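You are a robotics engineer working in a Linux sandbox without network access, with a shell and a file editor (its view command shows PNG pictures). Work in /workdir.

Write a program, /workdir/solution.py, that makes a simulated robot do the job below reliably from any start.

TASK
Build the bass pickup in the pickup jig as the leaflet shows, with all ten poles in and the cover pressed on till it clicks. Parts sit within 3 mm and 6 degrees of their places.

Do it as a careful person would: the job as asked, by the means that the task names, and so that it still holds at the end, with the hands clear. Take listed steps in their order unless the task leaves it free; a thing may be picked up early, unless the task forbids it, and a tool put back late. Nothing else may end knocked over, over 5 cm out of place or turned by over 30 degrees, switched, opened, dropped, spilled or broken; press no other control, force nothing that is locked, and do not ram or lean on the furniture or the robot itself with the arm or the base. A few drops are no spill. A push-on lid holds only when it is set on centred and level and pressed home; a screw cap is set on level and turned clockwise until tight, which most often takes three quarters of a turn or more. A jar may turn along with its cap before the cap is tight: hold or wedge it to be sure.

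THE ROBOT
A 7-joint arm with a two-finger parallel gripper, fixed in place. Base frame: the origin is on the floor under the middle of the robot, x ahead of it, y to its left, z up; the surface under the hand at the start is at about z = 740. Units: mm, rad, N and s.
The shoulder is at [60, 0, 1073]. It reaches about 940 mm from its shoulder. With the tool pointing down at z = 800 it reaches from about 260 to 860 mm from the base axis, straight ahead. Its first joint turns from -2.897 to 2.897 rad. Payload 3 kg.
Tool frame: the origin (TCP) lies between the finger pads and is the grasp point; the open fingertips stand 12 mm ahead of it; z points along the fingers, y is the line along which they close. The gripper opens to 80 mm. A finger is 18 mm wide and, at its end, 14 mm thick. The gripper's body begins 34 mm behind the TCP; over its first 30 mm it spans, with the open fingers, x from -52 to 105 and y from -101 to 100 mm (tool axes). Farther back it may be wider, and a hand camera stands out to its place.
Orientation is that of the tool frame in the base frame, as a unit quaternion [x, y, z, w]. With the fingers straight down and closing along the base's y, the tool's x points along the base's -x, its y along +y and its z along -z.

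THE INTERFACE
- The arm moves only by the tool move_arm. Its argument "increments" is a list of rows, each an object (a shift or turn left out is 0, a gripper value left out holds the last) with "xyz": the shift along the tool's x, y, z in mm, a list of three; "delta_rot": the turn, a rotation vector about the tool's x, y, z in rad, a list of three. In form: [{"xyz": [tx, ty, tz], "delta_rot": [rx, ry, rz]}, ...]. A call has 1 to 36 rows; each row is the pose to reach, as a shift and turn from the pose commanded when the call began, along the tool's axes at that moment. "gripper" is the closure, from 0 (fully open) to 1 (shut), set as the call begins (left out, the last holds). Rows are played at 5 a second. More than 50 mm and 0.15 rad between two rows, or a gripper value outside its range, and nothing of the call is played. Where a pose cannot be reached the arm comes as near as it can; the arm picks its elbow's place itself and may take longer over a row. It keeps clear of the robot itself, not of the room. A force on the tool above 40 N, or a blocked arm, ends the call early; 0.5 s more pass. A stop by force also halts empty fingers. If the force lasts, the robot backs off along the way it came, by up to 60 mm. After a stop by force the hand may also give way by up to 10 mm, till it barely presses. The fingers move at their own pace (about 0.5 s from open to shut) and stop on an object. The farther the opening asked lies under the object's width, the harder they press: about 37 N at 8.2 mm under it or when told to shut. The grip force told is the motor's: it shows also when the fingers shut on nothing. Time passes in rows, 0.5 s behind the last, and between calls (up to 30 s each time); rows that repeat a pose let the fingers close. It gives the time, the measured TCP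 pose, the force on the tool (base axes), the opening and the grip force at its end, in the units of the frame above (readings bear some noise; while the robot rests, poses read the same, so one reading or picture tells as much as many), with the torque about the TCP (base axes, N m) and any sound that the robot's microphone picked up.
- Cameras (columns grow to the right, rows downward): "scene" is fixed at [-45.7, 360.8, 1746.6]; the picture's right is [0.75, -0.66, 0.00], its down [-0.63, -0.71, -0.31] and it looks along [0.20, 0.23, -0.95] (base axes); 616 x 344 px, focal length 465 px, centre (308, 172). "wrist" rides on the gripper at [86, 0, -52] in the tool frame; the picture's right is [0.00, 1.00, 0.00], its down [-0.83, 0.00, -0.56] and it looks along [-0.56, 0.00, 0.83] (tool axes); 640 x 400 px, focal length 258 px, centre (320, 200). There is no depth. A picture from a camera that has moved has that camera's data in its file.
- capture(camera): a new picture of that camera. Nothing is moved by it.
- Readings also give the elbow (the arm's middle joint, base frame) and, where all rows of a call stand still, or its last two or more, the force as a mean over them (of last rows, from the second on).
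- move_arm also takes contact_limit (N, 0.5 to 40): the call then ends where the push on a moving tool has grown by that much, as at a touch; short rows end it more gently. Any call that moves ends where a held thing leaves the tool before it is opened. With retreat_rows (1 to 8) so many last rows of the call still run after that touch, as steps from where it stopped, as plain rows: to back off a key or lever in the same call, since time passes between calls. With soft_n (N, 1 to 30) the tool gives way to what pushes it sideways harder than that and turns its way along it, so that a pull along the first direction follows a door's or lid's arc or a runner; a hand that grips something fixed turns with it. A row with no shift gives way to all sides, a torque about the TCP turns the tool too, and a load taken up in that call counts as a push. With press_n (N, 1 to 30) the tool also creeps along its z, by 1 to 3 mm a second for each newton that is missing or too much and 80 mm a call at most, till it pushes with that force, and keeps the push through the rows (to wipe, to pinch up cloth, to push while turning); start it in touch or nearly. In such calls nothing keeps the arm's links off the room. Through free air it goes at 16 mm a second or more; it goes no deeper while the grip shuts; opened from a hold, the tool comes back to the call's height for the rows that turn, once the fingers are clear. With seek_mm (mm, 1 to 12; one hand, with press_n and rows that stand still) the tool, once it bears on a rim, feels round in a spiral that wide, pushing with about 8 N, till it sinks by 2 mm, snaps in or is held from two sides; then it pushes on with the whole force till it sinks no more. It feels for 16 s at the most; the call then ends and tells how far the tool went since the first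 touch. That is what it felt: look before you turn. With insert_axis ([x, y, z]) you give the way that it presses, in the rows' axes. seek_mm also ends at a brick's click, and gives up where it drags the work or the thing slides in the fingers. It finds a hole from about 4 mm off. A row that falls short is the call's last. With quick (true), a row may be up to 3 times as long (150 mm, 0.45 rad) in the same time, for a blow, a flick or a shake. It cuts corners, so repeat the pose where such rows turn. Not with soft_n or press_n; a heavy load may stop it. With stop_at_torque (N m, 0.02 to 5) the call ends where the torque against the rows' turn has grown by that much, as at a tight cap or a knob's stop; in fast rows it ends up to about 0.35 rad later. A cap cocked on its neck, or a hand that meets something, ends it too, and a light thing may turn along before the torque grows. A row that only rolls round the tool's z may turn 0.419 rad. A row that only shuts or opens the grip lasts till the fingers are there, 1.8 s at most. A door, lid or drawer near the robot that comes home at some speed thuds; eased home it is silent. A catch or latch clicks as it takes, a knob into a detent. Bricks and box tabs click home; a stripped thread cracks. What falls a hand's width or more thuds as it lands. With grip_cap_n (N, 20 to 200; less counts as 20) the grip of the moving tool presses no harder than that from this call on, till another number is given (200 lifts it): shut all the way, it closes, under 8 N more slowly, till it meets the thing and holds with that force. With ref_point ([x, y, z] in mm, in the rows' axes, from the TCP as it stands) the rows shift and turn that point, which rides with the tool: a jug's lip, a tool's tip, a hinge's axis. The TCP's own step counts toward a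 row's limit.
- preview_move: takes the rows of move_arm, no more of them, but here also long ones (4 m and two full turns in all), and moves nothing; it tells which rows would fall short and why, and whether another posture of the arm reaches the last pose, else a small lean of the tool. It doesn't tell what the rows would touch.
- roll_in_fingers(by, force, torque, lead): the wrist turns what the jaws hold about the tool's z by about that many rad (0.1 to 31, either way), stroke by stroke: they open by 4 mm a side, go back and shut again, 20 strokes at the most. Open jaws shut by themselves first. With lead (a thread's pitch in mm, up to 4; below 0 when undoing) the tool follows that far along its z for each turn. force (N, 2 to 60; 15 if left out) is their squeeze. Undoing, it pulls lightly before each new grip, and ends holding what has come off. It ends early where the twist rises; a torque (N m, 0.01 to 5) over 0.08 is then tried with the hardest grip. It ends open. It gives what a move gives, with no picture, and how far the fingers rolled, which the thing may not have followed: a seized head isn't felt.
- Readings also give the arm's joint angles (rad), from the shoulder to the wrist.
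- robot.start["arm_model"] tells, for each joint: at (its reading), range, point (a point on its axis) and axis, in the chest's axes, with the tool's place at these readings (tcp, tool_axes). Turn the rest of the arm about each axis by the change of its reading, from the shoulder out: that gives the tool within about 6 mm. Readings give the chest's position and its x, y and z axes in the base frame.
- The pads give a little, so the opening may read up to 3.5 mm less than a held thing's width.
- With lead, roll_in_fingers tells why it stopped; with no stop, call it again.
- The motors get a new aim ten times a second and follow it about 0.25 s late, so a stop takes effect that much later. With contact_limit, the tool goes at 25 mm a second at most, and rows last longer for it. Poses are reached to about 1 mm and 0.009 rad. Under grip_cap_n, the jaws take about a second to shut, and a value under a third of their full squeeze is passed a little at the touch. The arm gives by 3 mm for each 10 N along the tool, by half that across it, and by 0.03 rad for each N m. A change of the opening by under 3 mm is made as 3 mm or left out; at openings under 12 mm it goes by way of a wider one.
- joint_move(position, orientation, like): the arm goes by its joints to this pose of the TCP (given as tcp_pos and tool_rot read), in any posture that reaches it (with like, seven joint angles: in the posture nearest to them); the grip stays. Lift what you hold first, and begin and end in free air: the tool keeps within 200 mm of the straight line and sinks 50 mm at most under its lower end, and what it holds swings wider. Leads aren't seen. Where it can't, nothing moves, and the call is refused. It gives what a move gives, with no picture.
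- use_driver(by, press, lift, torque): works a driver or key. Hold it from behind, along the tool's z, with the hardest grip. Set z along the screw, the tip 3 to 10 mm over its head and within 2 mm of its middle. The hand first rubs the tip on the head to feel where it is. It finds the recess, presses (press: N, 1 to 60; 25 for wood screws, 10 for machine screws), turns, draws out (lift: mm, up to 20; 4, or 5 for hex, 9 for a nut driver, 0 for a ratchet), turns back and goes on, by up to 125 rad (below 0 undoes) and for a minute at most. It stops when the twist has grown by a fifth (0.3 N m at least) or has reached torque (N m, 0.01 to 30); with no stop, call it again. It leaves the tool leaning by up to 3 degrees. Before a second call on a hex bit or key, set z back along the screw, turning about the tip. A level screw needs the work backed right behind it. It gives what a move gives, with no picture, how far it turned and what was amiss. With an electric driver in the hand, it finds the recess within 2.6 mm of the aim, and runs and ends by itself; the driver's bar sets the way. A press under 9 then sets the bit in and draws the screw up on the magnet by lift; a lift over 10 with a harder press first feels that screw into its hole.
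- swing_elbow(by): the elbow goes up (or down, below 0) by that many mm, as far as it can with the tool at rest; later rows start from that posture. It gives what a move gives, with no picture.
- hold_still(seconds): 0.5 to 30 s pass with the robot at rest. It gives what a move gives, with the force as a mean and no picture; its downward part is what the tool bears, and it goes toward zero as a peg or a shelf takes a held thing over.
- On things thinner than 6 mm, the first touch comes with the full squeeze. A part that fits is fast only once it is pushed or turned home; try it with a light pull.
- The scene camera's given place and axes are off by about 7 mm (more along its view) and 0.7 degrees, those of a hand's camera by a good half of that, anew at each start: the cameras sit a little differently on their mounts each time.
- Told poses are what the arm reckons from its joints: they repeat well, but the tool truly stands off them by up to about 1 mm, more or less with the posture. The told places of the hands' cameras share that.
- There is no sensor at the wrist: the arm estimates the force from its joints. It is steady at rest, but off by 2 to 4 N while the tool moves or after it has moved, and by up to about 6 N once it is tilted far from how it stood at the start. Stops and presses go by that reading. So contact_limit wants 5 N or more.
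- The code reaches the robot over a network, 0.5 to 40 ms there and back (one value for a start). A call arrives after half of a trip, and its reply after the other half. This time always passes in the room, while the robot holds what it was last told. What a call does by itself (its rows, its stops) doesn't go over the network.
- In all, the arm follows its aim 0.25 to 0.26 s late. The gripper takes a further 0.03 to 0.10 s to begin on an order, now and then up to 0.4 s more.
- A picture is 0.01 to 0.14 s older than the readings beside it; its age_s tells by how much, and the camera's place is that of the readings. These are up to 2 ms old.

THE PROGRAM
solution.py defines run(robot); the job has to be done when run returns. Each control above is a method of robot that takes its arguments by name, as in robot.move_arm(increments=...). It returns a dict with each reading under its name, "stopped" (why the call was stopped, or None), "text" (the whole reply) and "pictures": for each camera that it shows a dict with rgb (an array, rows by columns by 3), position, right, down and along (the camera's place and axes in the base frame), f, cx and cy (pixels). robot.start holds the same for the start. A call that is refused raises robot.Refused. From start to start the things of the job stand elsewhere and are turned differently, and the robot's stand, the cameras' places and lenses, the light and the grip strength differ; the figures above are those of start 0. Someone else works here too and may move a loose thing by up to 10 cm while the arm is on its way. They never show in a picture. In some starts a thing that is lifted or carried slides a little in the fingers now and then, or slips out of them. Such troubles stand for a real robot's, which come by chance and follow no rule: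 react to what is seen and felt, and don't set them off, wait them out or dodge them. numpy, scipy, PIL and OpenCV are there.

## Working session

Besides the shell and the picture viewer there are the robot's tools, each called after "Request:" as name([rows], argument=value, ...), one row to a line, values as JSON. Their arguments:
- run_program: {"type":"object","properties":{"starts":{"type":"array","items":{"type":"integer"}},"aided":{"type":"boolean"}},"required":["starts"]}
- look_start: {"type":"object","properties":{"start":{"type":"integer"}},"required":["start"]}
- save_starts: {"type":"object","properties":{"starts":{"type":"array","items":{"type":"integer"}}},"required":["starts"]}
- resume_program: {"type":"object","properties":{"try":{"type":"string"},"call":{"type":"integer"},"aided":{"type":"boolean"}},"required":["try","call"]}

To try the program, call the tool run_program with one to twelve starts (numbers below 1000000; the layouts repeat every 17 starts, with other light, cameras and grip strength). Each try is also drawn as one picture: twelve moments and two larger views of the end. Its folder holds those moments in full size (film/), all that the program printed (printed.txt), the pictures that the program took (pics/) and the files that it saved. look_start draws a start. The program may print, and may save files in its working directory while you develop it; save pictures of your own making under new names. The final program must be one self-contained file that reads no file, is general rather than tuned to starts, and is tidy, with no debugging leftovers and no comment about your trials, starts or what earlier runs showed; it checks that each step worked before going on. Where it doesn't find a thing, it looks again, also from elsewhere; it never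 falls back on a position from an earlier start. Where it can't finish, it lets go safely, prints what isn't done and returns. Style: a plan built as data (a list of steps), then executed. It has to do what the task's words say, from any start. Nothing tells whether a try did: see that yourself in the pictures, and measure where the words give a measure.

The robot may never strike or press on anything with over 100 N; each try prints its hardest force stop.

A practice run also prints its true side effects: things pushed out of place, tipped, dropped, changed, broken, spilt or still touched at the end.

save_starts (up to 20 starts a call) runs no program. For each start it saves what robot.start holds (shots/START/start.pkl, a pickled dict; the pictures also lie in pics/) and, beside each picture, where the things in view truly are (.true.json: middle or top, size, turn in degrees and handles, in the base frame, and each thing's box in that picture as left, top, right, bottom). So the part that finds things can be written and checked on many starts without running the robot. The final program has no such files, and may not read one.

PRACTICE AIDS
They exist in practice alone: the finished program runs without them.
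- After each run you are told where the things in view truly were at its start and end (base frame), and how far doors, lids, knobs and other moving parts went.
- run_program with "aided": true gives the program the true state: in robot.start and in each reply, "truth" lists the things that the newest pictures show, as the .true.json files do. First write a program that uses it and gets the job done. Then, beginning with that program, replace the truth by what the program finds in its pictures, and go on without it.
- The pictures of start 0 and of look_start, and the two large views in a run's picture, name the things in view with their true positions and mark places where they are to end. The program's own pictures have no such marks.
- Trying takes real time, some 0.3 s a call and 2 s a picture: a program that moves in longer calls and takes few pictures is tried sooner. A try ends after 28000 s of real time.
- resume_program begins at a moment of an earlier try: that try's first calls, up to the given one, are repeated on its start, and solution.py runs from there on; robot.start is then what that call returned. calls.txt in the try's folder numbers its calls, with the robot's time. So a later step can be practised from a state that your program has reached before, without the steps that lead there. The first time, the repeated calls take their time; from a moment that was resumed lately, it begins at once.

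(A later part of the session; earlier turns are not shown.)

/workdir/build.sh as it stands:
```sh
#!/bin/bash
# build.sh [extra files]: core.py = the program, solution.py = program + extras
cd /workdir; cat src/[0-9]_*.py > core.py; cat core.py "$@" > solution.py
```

Request:
run_program(starts=[156,157,159,160,161,162,163,164,165,166,167,168])

```text
start 156: the program ran to its end; ended at 566 s after 368 calls; force stops 1, the hardest at 40 N; side effects: none; picture: runs/048_start156/film.png
truly, at the start (base frame, mm): green baseplate middle [751.0, 71.0, 758.0], turned -84.0 degrees; wound bass coil middle [691.0, 232.0, 747.0], turned 93.0 degrees; wound bass coil middle [494.0, 89.0, 747.0], turned -165.0 degrees; pole piece middle [795.0, -247.0, 750.0], turned 40.0 degrees; pole piece middle [724.0, -132.0, 750.0], turned 22.0 degrees; pole piece middle [471.0, -130.0, 750.0], turned -121.0 degrees; pole piece middle [733.0, -234.0, 750.0], turned 97.0 degrees; pole piece middle [673.0, 36.0, 750.0], turned 39.0 degrees; black bass cover middle [431.0, -20.0, 749.0], turned 38.0 degrees
truly, at the end (base frame, mm): green baseplate middle [605.0, -50.0, 760.0], turned -90.0 degrees; wound bass coil middle [593.0, -49.0, 766.0], turned 90.0 degrees; wound bass coil middle [616.0, -50.0, 766.0], turned -89.0 degrees; pole piece middle [593.0, -67.0, 769.0], turned 11.0 degrees; pole piece middle [593.0, -85.0, 769.0], turned 13.0 degrees; pole piece middle [616.0, -32.0, 769.0], turned -69.0 degrees; pole piece middle [616.0, -85.0, 769.0], turned 108.0 degrees; pole piece middle [593.0, -49.0, 769.0], turned 171.0 degrees; pole piece middle [617.0, -68.0, 769.0], turned -27.0 degrees; pole piece middle [616.0, -50.0, 769.0], turned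 -120.0 degrees; pole piece middle [593.0, -14.0, 769.0], turned 98.0 degrees; pole piece middle [594.0, -32.0, 769.0], turned -42.0 degrees; pole piece middle [616.0, -15.0, 769.0], turned 40.0 degrees; black bass cover middle [605.0, -50.0, 768.0], turned 90.0 degrees; baseplate rest middle [751.0, 71.0, 747.0], turned -84.0 degrees; drilled pole block middle [630.0, -230.0, 749.0], turned -90.0 degrees
set coil 2 on its pins: the coil is not where it was
put in pole 9: the part slipped out of the fingers
The pickup is built and its cover has clicked.

start 157: the program ran to its end; ended at 445 s after 282 calls; force stops 0; side effects: none; picture: runs/048_start157/film.png
truly, at the start (base frame, mm): green baseplate middle [68.0, 720.0, 758.0], turned 1.0 degrees; wound bass coil middle [6.0, 525.0, 747.0], turned 174.0 degrees; wound bass coil middle [-59.0, 601.0, 747.0], turned 25.0 degrees; pole piece middle [288.0, 740.0, 750.0], turned -19.0 degrees; pole piece middle [422.0, 705.0, 750.0], turned -150.0 degrees; pole piece middle [163.0, 473.0, 750.0], turned 21.0 degrees; pole piece middle [228.0, 543.0, 750.0], turned 139.0 degrees; pole piece middle [388.0, 627.0, 745.0], turned 108.0 degrees; pole piece middle [210.0, 475.0, 750.0], turned -47.0 degrees; pole piece middle [436.0, 569.0, 750.0], turned -177.0 degrees; pole piece middle [394.0, 541.0, 750.0], turned 56.0 degrees; pole piece middle [109.0, 467.0, 750.0], turned 43.0 degrees; pole piece middle [379.0, 587.0, 750.0], turned 29.0 degrees; black bass cover middle [201.0, 699.0, 749.0], turned -22.0 degrees; drilled pole block middle [321.0, 614.0, 749.0], turned 0.0 degrees; control pot middle [557.0, 560.0, 757.0], turned 20.0 degrees
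truly, at the end (base frame, mm): green baseplate middle [151.0, 605.0, 760.0], turned 0.0 degrees; wound bass coil middle [151.0, 617.0, 766.0], turned -180.0 degrees; wound bass coil middle [151.0, 594.0, 766.0], turned 0.0 degrees; pole piece middle [185.0, 617.0, 769.0], turned 51.0 degrees; pole piece middle [168.0, 594.0, 769.0], turned -120.0 degrees; pole piece middle [133.0, 617.0, 769.0], turned 108.0 degrees; pole piece middle [115.0, 617.0, 769.0], turned 139.0 degrees; pole piece middle [186.0, 595.0, 769.0], turned 150.0 degrees; pole piece middle [151.0, 617.0, 769.0], turned -47.0 degrees; pole piece middle [151.0, 594.0, 769.0], turned -178.0 degrees; pole piece middle [134.0, 594.0, 769.0], turned 68.0 degrees; pole piece middle [168.0, 617.0, 769.0], turned 43.0 degrees; pole piece middle [116.0, 594.0, 769.0], turned 89.0 degrees; black bass cover middle [151.0, 605.0, 768.0], turned 0.0 degrees; baseplate rest middle [68.0, 720.0, 747.0], turned 1.0 degrees; drilled pole block middle [321.0, 614.0, 749.0], turned 0.0 degrees
The pickup is built and its cover has clicked.

start 159: the program ran to its end; ended at 439 s after 270 calls; force stops 0; side effects: none; picture: runs/048_start159/film.png
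truly, at the start (base frame, mm): green baseplate middle [487.0, 575.0, 758.0], turned -60.0 degrees; wound bass coil middle [377.0, 348.0, 747.0], turned 135.0 degrees; wound bass coil middle [411.0, 473.0, 747.0], turned 52.0 degrees; pole piece middle [604.0, 576.0, 750.0], turned 16.0 degrees; pole piece middle [594.0, 199.0, 750.0], turned -45.0 degrees; pole piece middle [464.0, 383.0, 750.0], turned -133.0 degrees; black bass cover middle [649.0, 487.0, 749.0], turned -54.0 degrees
truly, at the end (base frame, mm): green baseplate middle [535.0, 392.0, 760.0], turned -45.0 degrees; wound bass coil middle [527.0, 384.0, 766.0], turned 135.0 degrees; wound bass coil middle [543.0, 401.0, 766.0], turned 135.0 degrees; pole piece middle [518.0, 425.0, 769.0], turned 6.0 degrees; pole piece middle [552.0, 360.0, 769.0], turned 55.0 degrees; pole piece middle [527.0, 385.0, 769.0], turned -157.0 degrees; pole piece middle [555.0, 388.0, 769.0], turned 81.0 degrees; pole piece middle [514.0, 397.0, 769.0], turned -47.0 degrees; pole piece middle [567.0, 376.0, 769.0], turned -39.0 degrees; pole piece middle [539.0, 372.0, 769.0], turned -78.0 degrees; pole piece middle [543.0, 401.0, 769.0], turned -4.0 degrees; pole piece middle [531.0, 413.0, 769.0], turned -141.0 degrees; pole piece middle [502.0, 410.0, 769.0], turned 48.0 degrees; black bass cover middle [535.0, 392.0, 768.0], turned -46.0 degrees; baseplate rest middle [487.0, 575.0, 747.0], turned -60.0 degrees; drilled pole block middle [729.0, 292.0, 749.0], turned -41.0 degrees
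The pickup is built and its cover has clicked.

start 160: the program ran to its end; ended at 597 s after 366 calls; force stops 0; side effects: none; picture: runs/048_start160/film.png
truly, at the start (base frame, mm): green baseplate middle [500.0, 574.0, 758.0], turned -64.0 degrees; wound bass coil middle [440.0, 323.0, 747.0], turned 114.0 degrees; wound bass coil middle [267.0, 416.0, 747.0], turned -144.0 degrees; pole piece middle [371.0, 391.0, 750.0], turned 21.0 degrees; pole piece middle [493.0, 343.0, 750.0], turned 91.0 degrees; pole piece middle [579.0, 293.0, 750.0], turned 114.0 degrees; pole piece middle [464.0, 477.0, 750.0], turned 26.0 degrees; pole piece middle [800.0, 273.0, 750.0], turned -138.0 degrees; pole piece middle [773.0, 349.0, 750.0], turned 0.0 degrees; pole piece middle [556.0, 257.0, 750.0], turned -116.0 degrees; pole piece middle [526.0, 488.0, 750.0], turned 95.0 degrees; pole piece middle [726.0, 388.0, 745.0], turned 123.0 degrees; pole piece middle [647.0, 169.0, 750.0], turned 170.0 degrees; black bass cover middle [648.0, 467.0, 749.0], turned -42.0 degrees; drilled pole block middle [679.0, 283.0, 749.0], turned -45.0 degrees; control pot middle [790.0, 73.0, 757.0], turned -25.0 degrees
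truly, at the end (base frame, mm): green baseplate middle [534.0, 393.0, 760.0], turned -45.0 degrees; wound bass coil middle [542.0, 401.0, 766.0], turned 135.0 degrees; wound bass coil middle [526.0, 385.0, 766.0], turned 136.0 degrees; pole piece middle [501.0, 409.0, 769.0], turned 76.0 degrees; pole piece middle [517.0, 425.0, 769.0], turned 86.0 degrees; pole piece middle [542.0, 401.0, 769.0], turned 119.0 degrees; pole piece middle [554.0, 389.0, 769.0], turned 21.0 degrees; pole piece middle [539.0, 373.0, 769.0], turned -143.0 degrees; pole piece middle [514.0, 397.0, 769.0], turned -23.0 degrees; pole piece middle [566.0, 377.0, 769.0], turned -121.0 degrees; pole piece middle [529.0, 414.0, 769.0], turned 20.0 degrees; pole piece middle [551.0, 361.0, 769.0], turned 18.0 degrees; pole piece middle [526.0, 385.0, 769.0], turned 127.0 degrees; black bass cover middle [534.0, 393.0, 768.0], turned -45.0 degrees; baseplate rest middle [500.0, 574.0, 747.0], turned -64.0 degrees; drilled pole block middle [679.0, 283.0, 749.0], turned -45.0 degrees
lay the baseplate in the jig: the part slipped out of the fingers
set coil 2 on its pins: the part slipped out of the fingers
The pickup is built and its cover has clicked.

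start 161: the program ran to its end; ended at 424 s after 275 calls; force stops 0; side effects: none; picture: runs/048_start161/film.png
truly, at the start (base frame, mm): green baseplate middle [767.0, -77.0, 758.0], turned -105.0 degrees; wound bass coil middle [467.0, -162.0, 747.0], turned -26.0 degrees; wound bass coil middle [447.0, -72.0, 747.0], turned -161.0 degrees; pole piece middle [774.0, -177.0, 750.0], turned -73.0 degrees; pole piece middle [719.0, -170.0, 750.0], turned 1.0 degrees; pole piece middle [515.0, 49.0, 750.0], turned -162.0 degrees; pole piece middle [785.0, 32.0, 750.0], turned 166.0 degrees; pole piece middle [647.0, -343.0, 750.0], turned 36.0 degrees; pole piece middle [793.0, -211.0, 750.0], turned 131.0 degrees; pole piece middle [667.0, -41.0, 750.0], turned 81.0 degrees; pole piece middle [658.0, -386.0, 750.0], turned -159.0 degrees; pole piece middle [752.0, -259.0, 750.0], turned -72.0 degrees; black bass cover middle [703.0, 124.0, 749.0], turned -84.0 degrees
truly, at the end (base frame, mm): green baseplate middle [605.0, -100.0, 760.0], turned -90.0 degrees; wound bass coil middle [617.0, -100.0, 766.0], turned -90.0 degrees; wound bass coil middle [594.0, -100.0, 766.0], turned -90.0 degrees; pole piece middle [617.0, -118.0, 769.0], turned 7.0 degrees; pole piece middle [617.0, -83.0, 769.0], turned 90.0 degrees; pole piece middle [617.0, -100.0, 769.0], turned -162.0 degrees; pole piece middle [594.0, -82.0, 769.0], turned 115.0 degrees; pole piece middle [594.0, -118.0, 769.0], turned 77.0 degrees; pole piece middle [594.0, -65.0, 769.0], turned 132.0 degrees; pole piece middle [617.0, -65.0, 769.0], turned 79.0 degrees; pole piece middle [594.0, -135.0, 769.0], turned -159.0 degrees; pole piece middle [594.0, -100.0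, 769.0], turned -29.0 degrees; pole piece middle [617.0, -135.0, 769.0], turned -22.0 degrees; black bass cover middle [605.0, -100.0, 768.0], turned -90.0 degrees; baseplate rest middle [767.0, -77.0, 747.0], turned -105.0 degrees; drilled pole block middle [630.0, -280.0, 749.0], turned -90.0 degrees
The pickup is built and its cover has clicked.

start 162: the program ran to its end; ended at 463 s after 280 calls; force stops 1, the hardest at 40 N; side effects: none; picture: runs/048_start162/film.png
truly, at the start (base frame, mm): green baseplate middle [152.0, 750.0, 758.0], turned -11.0 degrees; wound bass coil middle [-41.0, 543.0, 747.0], turned 84.0 degrees; wound bass coil middle [-206.0, 624.0, 747.0], turned -59.0 degrees; pole piece middle [370.0, 722.0, 750.0], turned -54.0 degrees; pole piece middle [388.0, 614.0, 750.0], turned -89.0 degrees; pole piece middle [191.0, 502.0, 750.0], turned -146.0 degrees; pole piece middle [371.0, 524.0, 750.0], turned 147.0 degrees; pole piece middle [223.0, 600.0, 750.0], turned 163.0 degrees; pole piece middle [304.0, 745.0, 750.0], turned -19.0 degrees; pole piece middle [16.0, 534.0, 750.0], turned -82.0 degrees; pole piece middle [210.0, 549.0, 750.0], turned 45.0 degrees; black bass cover middle [94.0, 444.0, 749.0], turned 4.0 degrees; drilled pole block middle [280.0, 630.0, 749.0], turned 0.0 degrees; baseplate rest middle [152.0, 750.0, 747.0], turned -11.0 degrees; control pot middle [442.0, 626.0, 757.0], turned -35.0 degrees
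truly, at the end (base frame, mm): green baseplate middle [100.0, 606.0, 760.0], turned 0.0 degrees; wound bass coil middle [99.0, 617.0, 766.0], turned 0.0 degrees; wound bass coil middle [99.0, 594.0, 766.0], turned 0.0 degrees; pole piece middle [100.0, 594.0, 769.0], turned -32.0 degrees; pole piece middle [81.0, 594.0, 769.0], turned -48.0 degrees; pole piece middle [134.0, 594.0, 769.0], turned -49.0 degrees; pole piece middle [117.0, 594.0, 769.0], turned -128.0 degrees; pole piece middle [116.0, 616.0, 769.0], turned -146.0 degrees; pole piece middle [64.0, 594.0, 769.0], turned 108.0 degrees; pole piece middle [99.0, 617.0, 769.0], turned 162.0 degrees; pole piece middle [134.0, 616.0, 769.0], turned 1.0 degrees; pole piece middle [64.0, 617.0, 769.0], turned -79.0 degrees; pole piece middle [82.0, 617.0, 769.0], turned 66.0 degrees; black bass cover middle [100.0, 606.0, 768.0], turned 0.0 degrees; baseplate rest middle [152.0, 750.0, 747.0], turned -11.0 degrees; drilled pole block middle [280.0, 630.0, 749.0], turned 0.0 degrees
The pickup is built and its cover has clicked.

start 163: the program ran to its end; ended at 474 s after 311 calls; force stops 0; side effects: none; picture: runs/048_start163/film.png
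truly, at the start (base frame, mm): green baseplate middle [85.0, 733.0, 758.0], turned -21.0 degrees; wound bass coil middle [69.0, 498.0, 747.0], turned 7.0 degrees; wound bass coil middle [-61.0, 636.0, 747.0], turned -29.0 degrees; pole piece middle [249.0, 516.0, 750.0], turned 158.0 degrees; pole piece middle [336.0, 785.0, 750.0], turned -11.0 degrees; pole piece middle [261.0, 467.0, 750.0], turned 58.0 degrees; pole piece middle [235.0, 471.0, 750.0], turned 30.0 degrees; pole piece middle [50.0, 578.0, 750.0], turned 125.0 degrees; pole piece middle [276.0, 560.0, 750.0], turned -59.0 degrees; pole piece middle [395.0, 521.0, 750.0], turned -90.0 degrees; pole piece middle [386.0, 687.0, 750.0], turned 74.0 degrees; pole piece middle [165.0, 667.0, 750.0], turned -47.0 degrees; pole piece middle [298.0, 485.0, 750.0], turned 39.0 degrees; black bass cover middle [210.0, 725.0, 749.0], turned 0.0 degrees; drilled pole block middle [330.0, 630.0, 749.0], turned 0.0 degrees; baseplate rest middle [85.0, 733.0, 747.0], turned -21.0 degrees
truly, at the end (base frame, mm): green baseplate middle [149.0, 605.0, 760.0], turned 0.0 degrees; wound bass coil middle [149.0, 617.0, 766.0], turned 0.0 degrees; wound bass coil middle [149.0, 594.0, 766.0], turned 0.0 degrees; pole piece middle [149.0, 617.0, 769.0], turned 160.0 degrees; pole piece middle [184.0, 594.0, 769.0], turned 9.0 degrees; pole piece middle [184.0, 617.0, 769.0], turned 58.0 degrees; pole piece middle [166.0, 617.0, 769.0], turned 29.0 degrees; pole piece middle [132.0, 617.0, 769.0], turned 143.0 degrees; pole piece middle [166.0, 594.0, 769.0], turned -59.0 degrees; pole piece middle [149.0, 594.0, 769.0], turned -10.0 degrees; pole piece middle [131.0, 594.0, 769.0], turned 34.0 degrees; pole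 piece middle [114.0, 617.0, 769.0], turned -26.0 degrees; pole piece middle [114.0, 594.0, 769.0], turned 100.0 degrees; black bass cover middle [149.0, 605.0, 768.0], turned 0.0 degrees; baseplate rest middle [85.0, 733.0, 747.0], turned -21.0 degrees; drilled pole block middle [330.0, 630.0, 749.0], turned 0.0 degrees
put in pole 1: the pole is not where it was
The pickup is built and its cover has clicked.

start 164: the program ran to its end; ended at 506 s after 306 calls; force stops 0; side effects: none; picture: runs/048_start164/film.png
truly, at the start (base frame, mm): green baseplate middle [737.0, 367.0, 758.0], turned -87.0 degrees; wound bass coil middle [727.0, 478.0, 747.0], turned 31.0 degrees; wound bass coil middle [518.0, 536.0, 747.0], turned -71.0 degrees; pole piece middle [646.0, 189.0, 750.0], turned 13.0 degrees; pole piece middle [532.0, 94.0, 750.0], turned 58.0 degrees; pole piece middle [764.0, 147.0, 750.0], turned 38.0 degrees; pole piece middle [556.0, 195.0, 750.0], turned -163.0 degrees; pole piece middle [499.0, 126.0, 750.0], turned -94.0 degrees; pole piece middle [711.0, 218.0, 750.0], turned 128.0 degrees; pole piece middle [681.0, 235.0, 745.0], turned 81.0 degrees; pole piece middle [676.0, 307.0, 750.0], turned 74.0 degrees; pole piece middle [748.0, 35.0, 745.0], turned 73.0 degrees; pole piece middle [512.0, 223.0, 750.0], turned 38.0 degrees; black bass cover middle [449.0, 347.0, 749.0], turned -45.0 degrees; drilled pole block middle [646.0, 90.0, 749.0], turned -101.0 degrees; baseplate rest middle [737.0, 367.0, 747.0], turned -87.0 degrees
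truly, at the end (base frame, mm): green baseplate middle [605.0, 301.0, 760.0], turned -90.0 degrees; wound bass coil middle [593.0, 301.0, 766.0], turned 90.0 degrees; wound bass coil middle [616.0, 301.0, 766.0], turned -90.0 degrees; pole piece middle [616.0, 301.0, 769.0], turned 13.0 degrees; pole piece middle [593.0, 319.0, 769.0], turned 28.0 degrees; pole piece middle [593.0, 301.0, 769.0], turned 77.0 degrees; pole piece middle [617.0, 318.0, 769.0], turned -134.0 degrees; pole piece middle [593.0, 336.0, 769.0], turned -35.0 degrees; pole piece middle [617.0, 266.0, 769.0], turned 128.0 degrees; pole piece middle [593.0, 284.0, 769.0], turned -100.0 degrees; pole piece middle [617.0, 336.0, 769.0], turned 74.0 degrees; pole piece middle [593.0, 267.0, 769.0], turned -72.0 degrees; pole piece middle [617.0, 284.0, 769.0], turned 37.0 degrees; black bass cover middle [605.0, 301.0, 768.0], turned 90.0 degrees; baseplate rest middle [737.0, 367.0, 747.0], turned -87.0 degrees; drilled pole block middle [646.0, 90.0, 749.0], turned -101.0 degrees
The pickup is built and its cover has clicked.

start 165: the program ran to its end; ended at 498 s after 312 calls; force stops 0; side effects: none; picture: runs/048_start165/film.png
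truly, at the start (base frame, mm): green baseplate middle [527.0, 669.0, 758.0], turned -58.0 degrees; wound bass coil middle [324.0, 474.0, 747.0], turned -65.0 degrees; wound bass coil middle [386.0, 649.0, 747.0], turned 75.0 degrees; pole piece middle [404.0, 564.0, 750.0], turned -44.0 degrees; pole piece middle [460.0, 368.0, 750.0], turned 168.0 degrees; pole piece middle [553.0, 351.0, 750.0], turned 114.0 degrees; pole piece middle [631.0, 465.0, 750.0], turned 31.0 degrees; pole piece middle [634.0, 262.0, 750.0], turned 4.0 degrees; pole piece middle [651.0, 602.0, 750.0], turned 6.0 degrees; pole piece middle [752.0, 410.0, 750.0], turned -143.0 degrees; pole piece middle [489.0, 381.0, 750.0], turned 53.0 degrees; pole piece middle [617.0, 639.0, 750.0], turned -63.0 degrees; pole piece middle [529.0, 286.0, 750.0], turned 164.0 degrees; black bass cover middle [600.0, 560.0, 749.0], turned -35.0 degrees; drilled pole block middle [643.0, 389.0, 749.0], turned -45.0 degrees; baseplate rest middle [527.0, 669.0, 747.0], turned -58.0 degrees
truly, at the end (base frame, mm): green baseplate middle [499.0, 498.0, 760.0], turned 135.0 degrees; wound bass coil middle [507.0, 506.0, 766.0], turned -45.0 degrees; wound bass coil middle [491.0, 490.0, 766.0], turned 135.0 degrees; pole piece middle [482.0, 530.0, 769.0], turned -39.0 degrees; pole piece middle [519.0, 493.0, 769.0], turned 162.0 degrees; pole piece middle [516.0, 465.0, 769.0], turned 169.0 degrees; pole piece middle [506.0, 506.0, 769.0], turned 36.0 degrees; pole piece middle [467.0, 515.0, 769.0], turned 60.0 degrees; pole piece middle [491.0, 490.0, 769.0], turned 29.0 degrees; pole piece middle [479.0, 502.0, 769.0], turned -58.0 degrees; pole piece middle [495.0, 518.0, 769.0], turned 18.0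 degrees; pole piece middle [503.0, 477.0, 769.0], turned -38.0 degrees; pole piece middle [531.0, 481.0, 769.0], turned 168.0 degrees; black bass cover middle [499.0, 498.0, 768.0], turned 135.0 degrees; baseplate rest middle [527.0, 669.0, 747.0], turned -58.0 degrees; drilled pole block middle [643.0, 389.0, 749.0], turned -45.0 degrees
lay the baseplate in the jig: held like this, the baseplate can't be set low enough
The pickup is built and its cover has clicked.

start 166: the program ran to its end; ended at 439 s after 273 calls; force stops 0; side effects: none; picture: runs/048_start166/film.png
truly, at the start (base frame, mm): green baseplate middle [75.0, 725.0, 758.0], turned 0.0 degrees; wound bass coil middle [124.0, 483.0, 747.0], turned 168.0 degrees; wound bass coil middle [-53.0, 735.0, 747.0], turned -19.0 degrees; pole piece middle [404.0, 739.0, 750.0], turned 102.0 degrees; pole piece middle [374.0, 514.0, 750.0], turned 93.0 degrees; pole piece middle [317.0, 539.0, 750.0], turned 84.0 degrees; pole piece middle [365.0, 478.0, 750.0], turned 2.0 degrees; pole piece middle [236.0, 467.0, 750.0], turned -76.0 degrees; pole piece middle [407.0, 644.0, 750.0], turned 90.0 degrees; black bass cover middle [199.0, 718.0, 749.0], turned 151.0 degrees; baseplate rest middle [75.0, 725.0, 747.0], turned 0.0 degrees
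truly, at the end (base frame, mm): green baseplate middle [150.0, 606.0, 760.0], turned 0.0 degrees; wound bass coil middle [151.0, 617.0, 766.0], turned 180.0 degrees; wound bass coil middle [151.0, 594.0, 766.0], turned 0.0 degrees; pole piece middle [133.0, 594.0, 769.0], turned 143.0 degrees; pole piece middle [151.0, 594.0, 769.0], turned 80.0 degrees; pole piece middle [151.0, 617.0, 769.0], turned 94.0 degrees; pole piece middle [116.0, 618.0, 769.0], turned -44.0 degrees; pole piece middle [168.0, 594.0, 769.0], turned 134.0 degrees; pole piece middle [186.0, 594.0, 769.0], turned 163.0 degrees; pole piece middle [168.0, 617.0, 769.0], turned 4.0 degrees; pole piece middle [133.0, 617.0, 769.0], turned -76.0 degrees; pole piece middle [116.0, 594.0, 769.0], turned -139.0 degrees; pole piece middle [186.0, 617.0, 769.0], turned 90.0 degrees; black bass cover middle [150.0, 606.0, 768.0], turned -180.0 degrees; baseplate rest middle [75.0, 725.0, 747.0], turned 0.0 degrees; drilled pole block middle [330.0, 630.0, 749.0], turned 0.0 degrees
The pickup is built and its cover has clicked.

start 167: the program ran to its end; ended at 543 s after 340 calls; force stops 0; side effects: none; picture: runs/048_start167/film.png
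truly, at the start (base frame, mm): green baseplate middle [507.0, 605.0, 758.0], turned -32.0 degrees; wound bass coil middle [411.0, 293.0, 747.0], turned 43.0 degrees; wound bass coil middle [412.0, 577.0, 747.0], turned -59.0 degrees; pole piece middle [725.0, 466.0, 750.0], turned 167.0 degrees; pole piece middle [409.0, 503.0, 750.0], turned -86.0 degrees; pole piece middle [789.0, 318.0, 750.0], turned 3.0 degrees; pole piece middle [675.0, 244.0, 750.0], turned -130.0 degrees; pole piece middle [725.0, 316.0, 750.0], turned -27.0 degrees; pole piece middle [557.0, 231.0, 750.0], turned 55.0 degrees; pole piece middle [757.0, 264.0, 750.0], turned 57.0 degrees; pole piece middle [544.0, 267.0, 750.0], turned -55.0 degrees; pole piece middle [428.0, 509.0, 745.0], turned -140.0 degrees; pole piece middle [414.0, 405.0, 750.0], turned 107.0 degrees; black bass cover middle [630.0, 480.0, 749.0], turned -104.0 degrees; drilled pole block middle [643.0, 318.0, 749.0], turned -45.0 degrees; baseplate rest middle [507.0, 605.0, 747.0], turned -32.0 degrees
truly, at the end (base frame, mm): green baseplate middle [499.0, 428.0, 760.0], turned -45.0 degrees; wound bass coil middle [508.0, 436.0, 766.0], turned -45.0 degrees; wound bass coil middle [491.0, 419.0, 766.0], turned -45.0 degrees; pole piece middle [504.0, 407.0, 769.0], turned -170.0 degrees; pole piece middle [496.0, 448.0, 769.0], turned -171.0 degrees; pole piece middle [491.0, 420.0, 769.0], turned 57.0 degrees; pole piece middle [466.0, 445.0, 769.0], turned -64.0 degrees; pole piece middle [533.0, 411.0, 769.0], turned -22.0 degrees; pole piece middle [520.0, 424.0, 769.0], turned 50.0 degrees; pole piece middle [479.0, 432.0, 769.0], turned 133.0 degrees; pole piece middle [508.0, 436.0, 769.0], turned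 -111.0 degrees; pole piece middle [516.0, 395.0, 769.0], turned 130.0 degrees; pole piece middle [483.0, 461.0, 769.0], turned 112.0 degrees; black bass cover middle [499.0, 428.0, 768.0], turned -45.0 degrees; baseplate rest middle [507.0, 605.0, 747.0], turned -32.0 degrees; drilled pole block middle [643.0, 318.0, 749.0], turned -45.0 degrees
lay the baseplate in the jig: the baseplate doesn't keep still in the fingers
The pickup is built and its cover has clicked.

start 168: the program ran to its end; ended at 524 s after 323 calls; force stops 0; side effects: none; picture: runs/048_start168/film.png
truly, at the start (base frame, mm): green baseplate middle [396.0, 648.0, 758.0], turned -67.0 degrees; wound bass coil middle [209.0, 443.0, 747.0], turned 44.0 degrees; wound bass coil middle [237.0, 703.0, 747.0], turned 138.0 degrees; pole piece middle [684.0, 440.0, 750.0], turned -72.0 degrees; pole piece middle [437.0, 361.0, 750.0], turned 170.0 degrees; pole piece middle [456.0, 282.0, 750.0], turned 165.0 degrees; pole piece middle [266.0, 491.0, 750.0], turned 72.0 degrees; pole piece middle [525.0, 424.0, 750.0], turned 67.0 degrees; pole piece middle [484.0, 547.0, 750.0], turned -130.0 degrees; pole piece middle [627.0, 547.0, 750.0], turned 170.0 degrees; pole piece middle [602.0, 330.0, 750.0], turned 140.0 degrees; pole piece middle [708.0, 392.0, 750.0], turned 169.0 degrees; pole piece middle [467.0, 391.0, 750.0], turned -58.0 degrees; black bass cover middle [326.0, 384.0, 749.0], turned -178.0 degrees; drilled pole block middle [573.0, 389.0, 749.0], turned -45.0 degrees; control pot middle [685.0, 271.0, 757.0], turned -80.0 degrees
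truly, at the end (base frame, mm): green baseplate middle [428.0, 499.0, 760.0], turned -45.0 degrees; wound bass coil middle [436.0, 507.0, 766.0], turned 135.0 degrees; wound bass coil middle [420.0, 491.0, 766.0], turned 135.0 degrees; pole piece middle [433.0, 479.0, 769.0], turned -57.0 degrees; pole piece middle [449.0, 495.0, 769.0], turned 165.0 degrees; pole piece middle [408.0, 504.0, 769.0], turned 159.0 degrees; pole piece middle [461.0, 483.0, 769.0], turned 102.0 degrees; pole piece middle [436.0, 507.0, 769.0], turned 73.0 degrees; pole piece middle [412.0, 531.0, 769.0], turned -124.0 degrees; pole piece middle [395.0, 516.0, 769.0], turned 165.0 degrees; pole piece middle [420.0, 491.0, 769.0], turned 108.0 degrees; pole piece middle [444.0, 467.0, 769.0], turned 165.0 degrees; pole piece middle [424.0, 519.0, 769.0], turned -42.0 degrees; black bass cover middle [428.0, 499.0, 768.0], turned -45.0 degrees; baseplate rest middle [396.0, 648.0, 747.0], turned -67.0 degrees; drilled pole block middle [573.0, 389.0, 749.0], turned -45.0 degrees
set coil 2 on its pins: the part slipped out of the fingers
The pickup is built and its cover has clicked.
```

View /workdir/runs/048_start156/film.png

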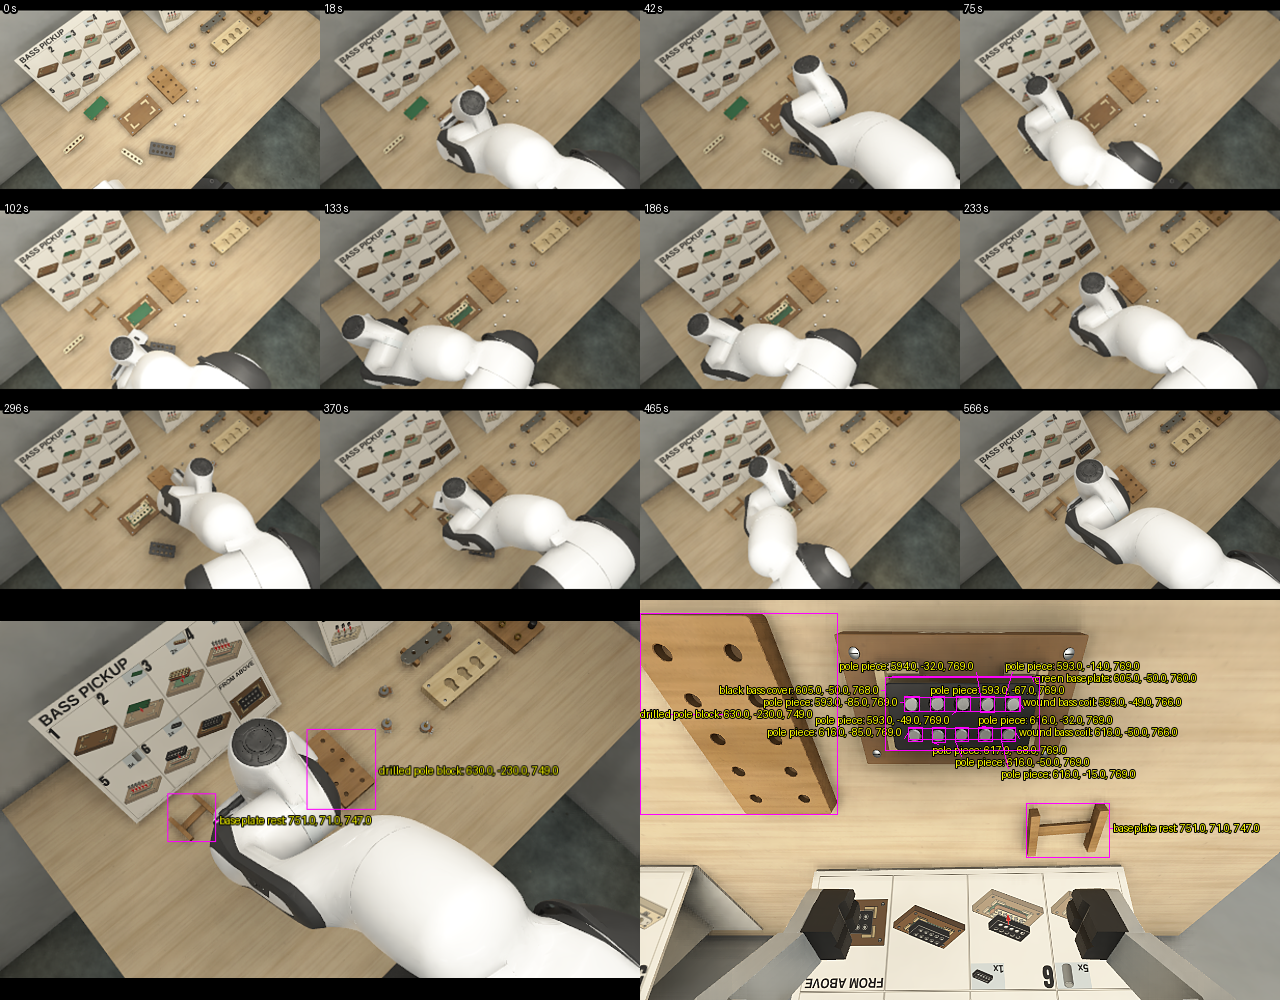

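View /workdir/runs/048_start160/film.png

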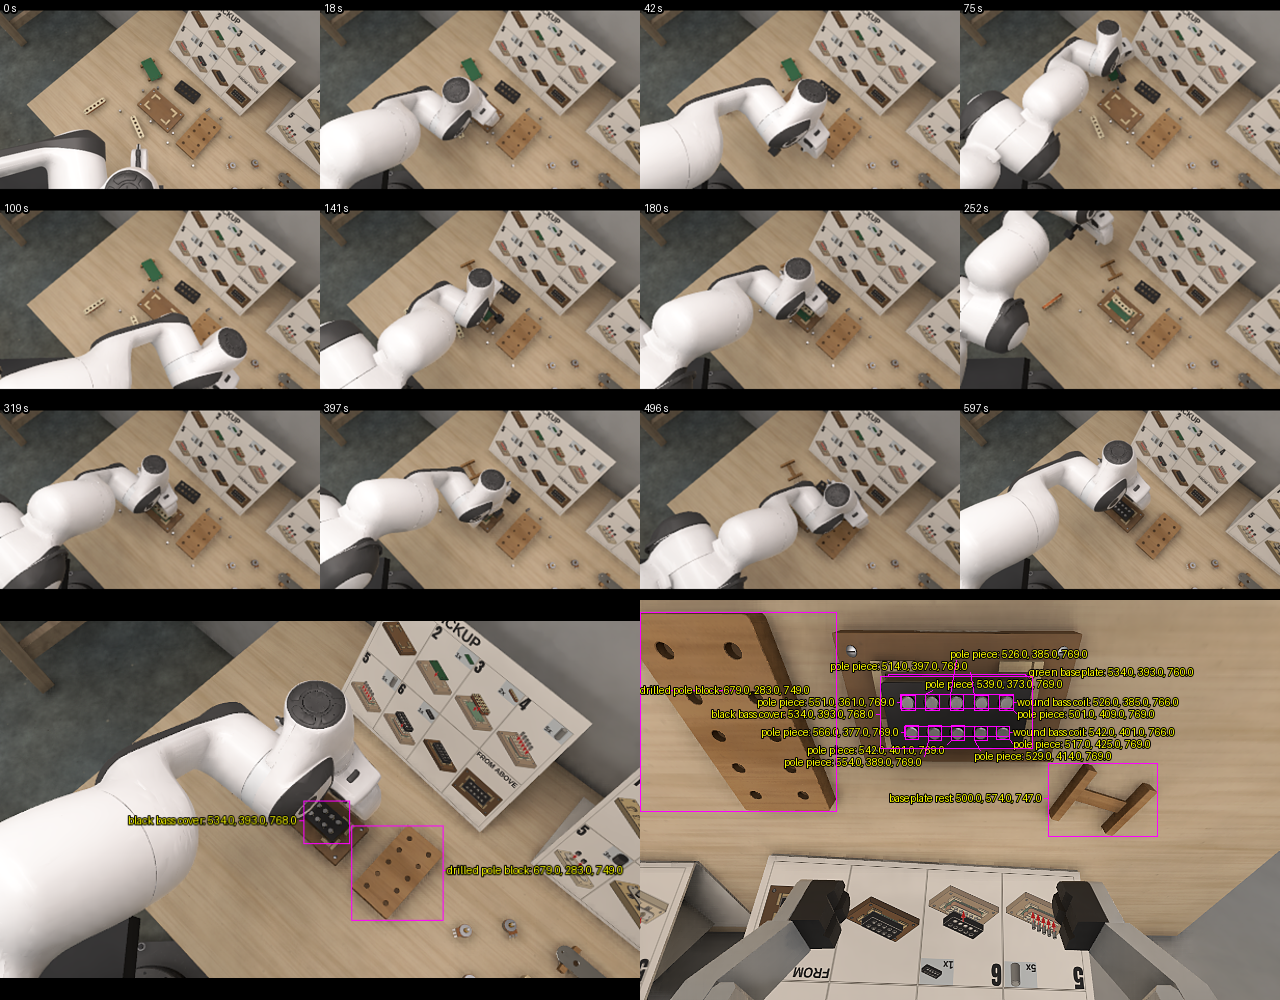

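```bash
cd /workdir; ls runs/048_start162; head -5 runs/048_start162/calls.txt; for s in 156 162; do echo == $s; grep -n -i "force\|stop" runs/048_start$s/calls.txt | cut -c1-220 | head -20; tail -4 runs/048_start$s/calls.txt | cut -c1-200; done; cat runs/048_start156/printed.txt
```

```text
calls.txt
film
film.png
pics
printed.txt
solution.py
1 0.1 s preview_move
2 0.1 s capture
3 2.7 s preview_move
4 6.0 s move_arm
5 6.0 s capture
== 156
365 561.8 s capture
366 564.3 s move_arm
367 564.3 s capture
368 565.7 s move_arm
== 162
277 459.7 s capture
278 462.0 s move_arm
279 462.0 s capture
280 463.4 s move_arm
set coil 2 on its pins: the coil is not where it was
put in pole 9: the part slipped out of the fingers
The pickup is built and its cover has clicked.
```

```bash
cd /workdir && ./build.sh dev.py && echo ok
```

```text
ok
```

Request:
run_program(starts=[156,162])

```text
start 156: the program ran to its end; ended at 501 s after 320 calls; force stops 0; side effects: none; picture: runs/049_start156/film.png
truly, at the start (base frame, mm): green baseplate middle [751.0, 71.0, 758.0], turned -84.0 degrees; wound bass coil middle [691.0, 232.0, 747.0], turned 93.0 degrees; wound bass coil middle [494.0, 89.0, 747.0], turned -165.0 degrees; pole piece middle [795.0, -247.0, 750.0], turned 40.0 degrees; pole piece middle [724.0, -132.0, 750.0], turned 22.0 degrees; pole piece middle [471.0, -130.0, 750.0], turned -121.0 degrees; pole piece middle [733.0, -234.0, 750.0], turned 97.0 degrees; pole piece middle [673.0, 36.0, 750.0], turned 39.0 degrees; black bass cover middle [431.0, -20.0, 749.0], turned 38.0 degrees
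truly, at the end (base frame, mm): green baseplate middle [605.0, -51.0, 760.0], turned -90.0 degrees; wound bass coil middle [594.0, -50.0, 766.0], turned 90.0 degrees; wound bass coil middle [616.0, -51.0, 766.0], turned -90.0 degrees; pole piece middle [594.0, -85.0, 769.0], turned -29.0 degrees; pole piece middle [594.0, -68.0, 769.0], turned -19.0 degrees; pole piece middle [616.0, -33.0, 769.0], turned -70.0 degrees; pole piece middle [616.0, -86.0, 769.0], turned 108.0 degrees; pole piece middle [594.0, -50.0, 769.0], turned 91.0 degrees; pole piece middle [616.0, -68.0, 769.0], turned -28.0 degrees; pole piece middle [616.0, -51.0, 769.0], turned -117.0 degrees; pole piece middle [593.0, -15.0, 769.0], turned 98.0 degrees; pole piece middle [594.0, -33.0, 769.0], turned -42.0 degrees; pole piece middle [616.0, -15.0, 769.0], turned 43.0 degrees; black bass cover middle [605.0, -51.0, 768.0], turned 90.0 degrees; drilled pole block middle [630.0, -230.0, 749.0], turned -90.0 degrees; baseplate rest middle [751.0, 71.0, 747.0], turned -84.0 degrees
set coil 2 on its pins: the coil is not where it was
The pickup is built and its cover has clicked.

start 162: the program ran to its end; ended at 568 s after 355 calls; force stops 0; side effects: none; picture: runs/049_start162/film.png
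truly, at the start (base frame, mm): green baseplate middle [152.0, 750.0, 758.0], turned -11.0 degrees; wound bass coil middle [-41.0, 543.0, 747.0], turned 84.0 degrees; wound bass coil middle [-206.0, 624.0, 747.0], turned -59.0 degrees; pole piece middle [370.0, 722.0, 750.0], turned -54.0 degrees; pole piece middle [388.0, 614.0, 750.0], turned -89.0 degrees; pole piece middle [191.0, 502.0, 750.0], turned -146.0 degrees; pole piece middle [371.0, 524.0, 750.0], turned 147.0 degrees; pole piece middle [223.0, 600.0, 750.0], turned 163.0 degrees; pole piece middle [304.0, 745.0, 750.0], turned -19.0 degrees; pole piece middle [16.0, 534.0, 750.0], turned -82.0 degrees; pole piece middle [210.0, 549.0, 750.0], turned 45.0 degrees; black bass cover middle [94.0, 444.0, 749.0], turned 4.0 degrees; drilled pole block middle [280.0, 630.0, 749.0], turned 0.0 degrees; baseplate rest middle [152.0, 750.0, 747.0], turned -11.0 degrees; control pot middle [442.0, 626.0, 757.0], turned -35.0 degrees
truly, at the end (base frame, mm): green baseplate middle [100.0, 605.0, 760.0], turned 0.0 degrees; wound bass coil middle [99.0, 617.0, 766.0], turned 0.0 degrees; wound bass coil middle [99.0, 594.0, 766.0], turned 0.0 degrees; pole piece middle [99.0, 594.0, 769.0], turned -33.0 degrees; pole piece middle [81.0, 594.0, 769.0], turned -78.0 degrees; pole piece middle [134.0, 594.0, 769.0], turned -48.0 degrees; pole piece middle [117.0, 594.0, 769.0], turned -128.0 degrees; pole piece middle [117.0, 617.0, 769.0], turned -145.0 degrees; pole piece middle [64.0, 594.0, 769.0], turned -141.0 degrees; pole piece middle [82.0, 617.0, 769.0], turned 164.0 degrees; pole piece middle [134.0, 617.0, 769.0], turned 34.0 degrees; pole piece middle [64.0, 617.0, 769.0], turned -82.0 degrees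; pole piece middle [99.0, 617.0, 769.0], turned 45.0 degrees; black bass cover middle [100.0, 605.0, 768.0], turned 0.0 degrees; baseplate rest middle [152.0, 750.0, 747.0], turned -11.0 degrees; drilled pole block middle [280.0, 630.0, 749.0], turned 0.0 degrees
set coil 2 on its pins: the fingers closed to 0.0 mm instead of 22
set coil 2 on its pins: the part slipped out of the fingers
The pickup is built and its cover has clicked.
```

```bash
cd /workdir && ./build.sh && md5sum solution.py; for s in 156 162; do echo == $s; grep -n "STEP\|force\|PRINT" runs/049_start$s/log.txt | grep -v "put in pole" | cut -c1-220 | tail -24; done; tail -32 runs/049_start162/log.txt | cut -c1-200
```

```text
24a7fd52682b8cd111bcbaf24a80d149  solution.py
== 156
1:[   0.0] STEP get the arm free [ 0.6 -0.2  0.   2.5  0.   0.8  0.6]
2:[   0.0] STEP find the jig [ 0.6 -0.2  0.   2.5  0.   0.8  0.6]
5:[   5.3] STEP calibrate the wrist camera [ 0.3  0.1 -0.4  1.9  0.   1.4 -0. ]
7:[  28.4] STEP find the parts [-0.3  0.3  0.2  2.3 -0.1  0.6 -3. ]
8:[  54.7] STEP lay the baseplate in the jig [ 0.3  0.8 -0.   1.3  0.1  1.3  0.2]
21:[  93.7] STEP set coil 1 on its pins [ 0.   0.4 -0.1  2.2  0.1  0.4 -0.2]
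33:[ 112.5]    <genexpr>: [616.2 -47.5 780.3] yaw90 p0.2 r-0.9 w21.1 F[-0.8 -1.  -2. ] stopped in row 11: the force on the tool changed by as much  []
38:[ 134.7] STEP set coil 2 on its pins [-0.   0.4 -0.   2.2  0.1  0.4 -0.1]
40:[ 139.8] PRINT set coil 2 on its pins: the coil is not where it was
55:[ 200.7]    <genexpr>: [590.4 -50.9 784.5] yaw89 p-0.0 r-7.2 w21.0 F[-0.9 -0.3  0.3] stopped in row 12: the force on the tool changed by as much  []
73:[ 226.7]    <genexpr>: [618.  -16.  798.2] yaw-0 p-0.0 r0.1 w8.2 F[ 0.3 -1.   1. ] stopped in row 10: the force on the tool changed by as much  []
75:[ 229.9]    <genexpr>: [616.4 -16.1 797.6] yaw-0 p-0.0 r0.1 w8.2 F[-0.1 -0.8  0.1] stopped in row 9: the force on the tool changed by as much a []
77:[ 233.1]    <genexpr>: [618.4 -16.2 797.5] yaw-0 p-0.0 r0.1 w8.2 F[-0.6 -0.4 -0.6] stopped in row 9: the force on the tool changed by as much a []
79:[ 236.3]    <genexpr>: [617.  -16.6 797.5] yaw-0 p-0.0 r0.1 w8.2 F[ 0.9 -1.   0.7] stopped in row 9: the force on the tool changed by as much a []
202:[ 432.5] STEP check the poles [ 0.2  0.4 -0.3  2.2  0.3  0.5  0.6]
205:[ 439.3] STEP set the cover on [ 0.1  0.4 -0.1  2.2  0.1  0.4 -0.2]
215:[ 457.2]    <genexpr>: [605.7 -50.8 781. ] yaw90 p-0.0 r-0.3 w49.0 F[-1.  -0.1  1.5] stopped in row 17: the force on the tool changed by as much  []
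220:[ 474.5] STEP press the cover till it clicks [ 0.   0.4 -0.1  2.2  0.1  0.4 -0.2]
222:[ 482.0]    <genexpr>: [604.1 -49.8 789.8] yaw-90 p-0.0 r0.0 w37.6 F[0.2 0.  1.2] stopped in row 10: the force on the tool changed by as much  []
233:[ 491.9] STEP check the cover and clear the hand [ 0.4  0.5 -0.4  2.2  0.4  0.5  1.2]
236:[ 500.8] PRINT The pickup is built and its cover has clicked.
== 162
1:[   0.0] STEP get the arm free [ 1.3 -0.2  0.   2.4  0.   1.   1.3]
2:[   0.0] STEP find the jig [ 1.3 -0.2  0.   2.4  0.   1.   1.3]
5:[   5.9] STEP calibrate the wrist camera [ 1.2  0.5  0.   1.3 -0.   1.6  0. ]
7:[  28.7] STEP find the parts [ 0.9  0.6  0.6  2.  -0.5  0.7 -2.7]
8:[  55.1] STEP lay the baseplate in the jig [ 1.7  0.9  0.2  1.1 -0.1  1.3  0.3]
27:[ 117.0] STEP set coil 1 on its pins [ 1.3  0.5  0.2  2.  -0.1  0.5  0. ]
37:[ 135.9]    <genexpr>: [ 99.7 616.7 775.6] yaw-0 p0.0 r-0.1 w21.2 F[-0.4  0.3  0.5] stopped in row 13: the force on the tool changed by as much  []
41:[ 146.2] STEP set coil 2 on its pins [ 1.4  0.5  0.1  2.  -0.1  0.5  0. ]
46:[ 157.4] PRINT set coil 2 on its pins: the fingers closed to 0.0 mm instead of 22
59:[ 210.5] PRINT set coil 2 on its pins: the part slipped out of the fingers
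224:[ 504.3] STEP check the poles [ 1.1  0.5  0.3  2.  -0.3  0.6 -1.5]
227:[ 512.0] STEP set the cover on [ 1.5  0.5  0.1  2.  -0.   0.5 -0. ]
240:[ 542.1] STEP press the cover till it clicks [ 1.4  0.5  0.1  2.  -0.   0.5 -0. ]
251:[ 558.9] STEP check the cover and clear the hand [ 1.8  0.6 -0.3  2.   0.3  0.6  1.3]
254:[ 567.9] PRINT The pickup is built and its cover has clicked.
[ 504.3] STEP check the poles [ 1.1  0.5  0.3  2.  -0.3  0.6 -1.5]
[ 512.0]    look_at_holes pic94 share 0.90 d(tool) [0.23 1.   0.11] rot [0.  0.  0.2] at [ 99.4 604.7 740.3]
[ 512.0]   poles xxxxxxxxxx
[ 512.0] STEP set the cover on [ 1.5  0.5  0.1  2.  -0.   0.5 -0. ]
[ 512.0]   choose take the cover: cost 0.2 [ 93.5 444.4 759.6] yaw4 p0.0 r0.0 open 64 makeshift False swing 0 strain 0.0
[ 516.9]    look_again pic96 share 1.00 d(tool) [-0.22 -0.22  0.74] at [ 93.8 444.2 739.5] tilt 0
[ 521.0]    lower -> short 0.0 miss(tool) [-0.35  0.32 -0.65] at [ 94.1 444.5 759.5] yaw4 p-0.1 r0.2 Fz 0.9
[ 523.2]    grip: [ 94.1 444.5 759.5] yaw4 p-0.1 r0.2 w49.2 F[-1.3 -0.5  0.9]  []
[ 523.2]    sight_in_hand pic97 share 1.00 d(tool) [-0.05  0.14 -0.32] rot [-0.1 -0.6 -0.1] at [ 93.8 444.7 739.9]
[ 524.5]   choose fit the cover: cost 0.1 [ 99.7 604.7 779.7] yaw0 p0.0 r0.0 open 56 makeshift False swing 0 strain 0.0
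[ 527.3]    sight_in_hand pic98 share 0.95 d(tool) [ 0.08 -0.06 -0.12] rot [0.  0.1 0.1] at [ 99.2 604.8 790.2]
[ 527.3]    follow_slide grip [ 0.31 -0.   19.95] 
[ 527.3]   lined up [ 99.7 604.7 779.7] yaw0 p0.0 r0.0 drop 0.0 grip [ 0.31 -0.   19.95]
[ 531.3]    lower -> short 2.0 miss(tool) [ 0.09  0.55 -1.96] at [ 99.6 605.2 779.7] yaw1 p0.0 r0.1 Fz 4.7
[ 542.1]    confirm_part pic99 share 0.98 d(tool) [ 0.62  1.07 -1.1 ] rot [ 0.5 -0.5  0.1] at [ 99.3 604.8 761. ]
[ 542.1]    confirm_part pic99 share 0.82 d(tool) [0.13 1.49 0.06] rot [0.  0.  0.2] at [ 98.9 604.8 759.8]
[ 542.1] STEP press the cover till it clicks [ 1.4  0.5  0.1  2.  -0.   0.5 -0. ]
[ 542.1]   choose press the cover: cost 0.2 [ 98.9 604.8 789.1] yaw0 p0.0 r0.0 open 38 makeshift False swing 0 strain 0.0
[ 549.9]    lower -> short 2.1 miss(tool) [-0.52  0.23 -2.11] at [ 99.4 605.  790.2] yaw0 p-0.1 r0.2 Fz 4.6
[ 550.8]    press_cover: [ 99.4 605.  790.1] yaw0 p-0.1 r0.2 w37.2 F[-1.1  0.7  6.1]  []
[ 551.7]    press_cover: [ 99.3 605.  790.1] yaw0 p-0.1 r0.3 w37.2 F[-1.1  0.2  8. ]  []
[ 552.6]    press_cover: [ 99.4 605.1 790. ] yaw0 p-0.1 r0.3 w37.2 F[-1.  -0.4 10.1]  []
[ 553.5]    press_cover: [ 99.4 605.4 789.9] yaw0 p-0.1 r0.3 w37.2 F[-1.1 -1.2 12.1]  []
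[ 554.5]    press_cover: [ 99.5 605.7 789.8] yaw0 p-0.1 r0.3 w37.2 F[-1.  -2.1 14.2]  []
[ 555.4]    press_cover: [ 99.5 605.9 789.6] yaw0 p-0.1 r0.3 w37.2 F[-1.  -3.  16.1]  []
[ 556.3]    press_cover: [ 99.6 606.  789.6] yaw0 p-0.1 r0.3 w37.2 F[-1.  -3.1 16.2]  []
[ 557.2]    press_cover: [ 99.5 605.5 788.5] yaw0 p-0.1 r0.2 w37.2 F[-1.2 -4.4 19. ]  ['heard: snap']
[ 558.9] STEP check the cover and clear the hand [ 1.8  0.6 -0.3  2.   0.3  0.6  1.3]
[ 566.5]    confirm_part pic101 share 0.84 d(tool) [-0.48  0.73 -0.16] rot [-0.   0.3  0.2] at [ 99.6 605.4 759.7]
[ 566.5]    confirm_part pic101 share 0.84 d(tool) [-0.45  0.74 -0.21] rot [0.  0.  0.1] at [ 99.6 605.4 759.8]
[ 567.9] PRINT The pickup is built and its cover has clicked.
[ 567.9] cpu 68.99384076999999 pictures 103 calls 191
```

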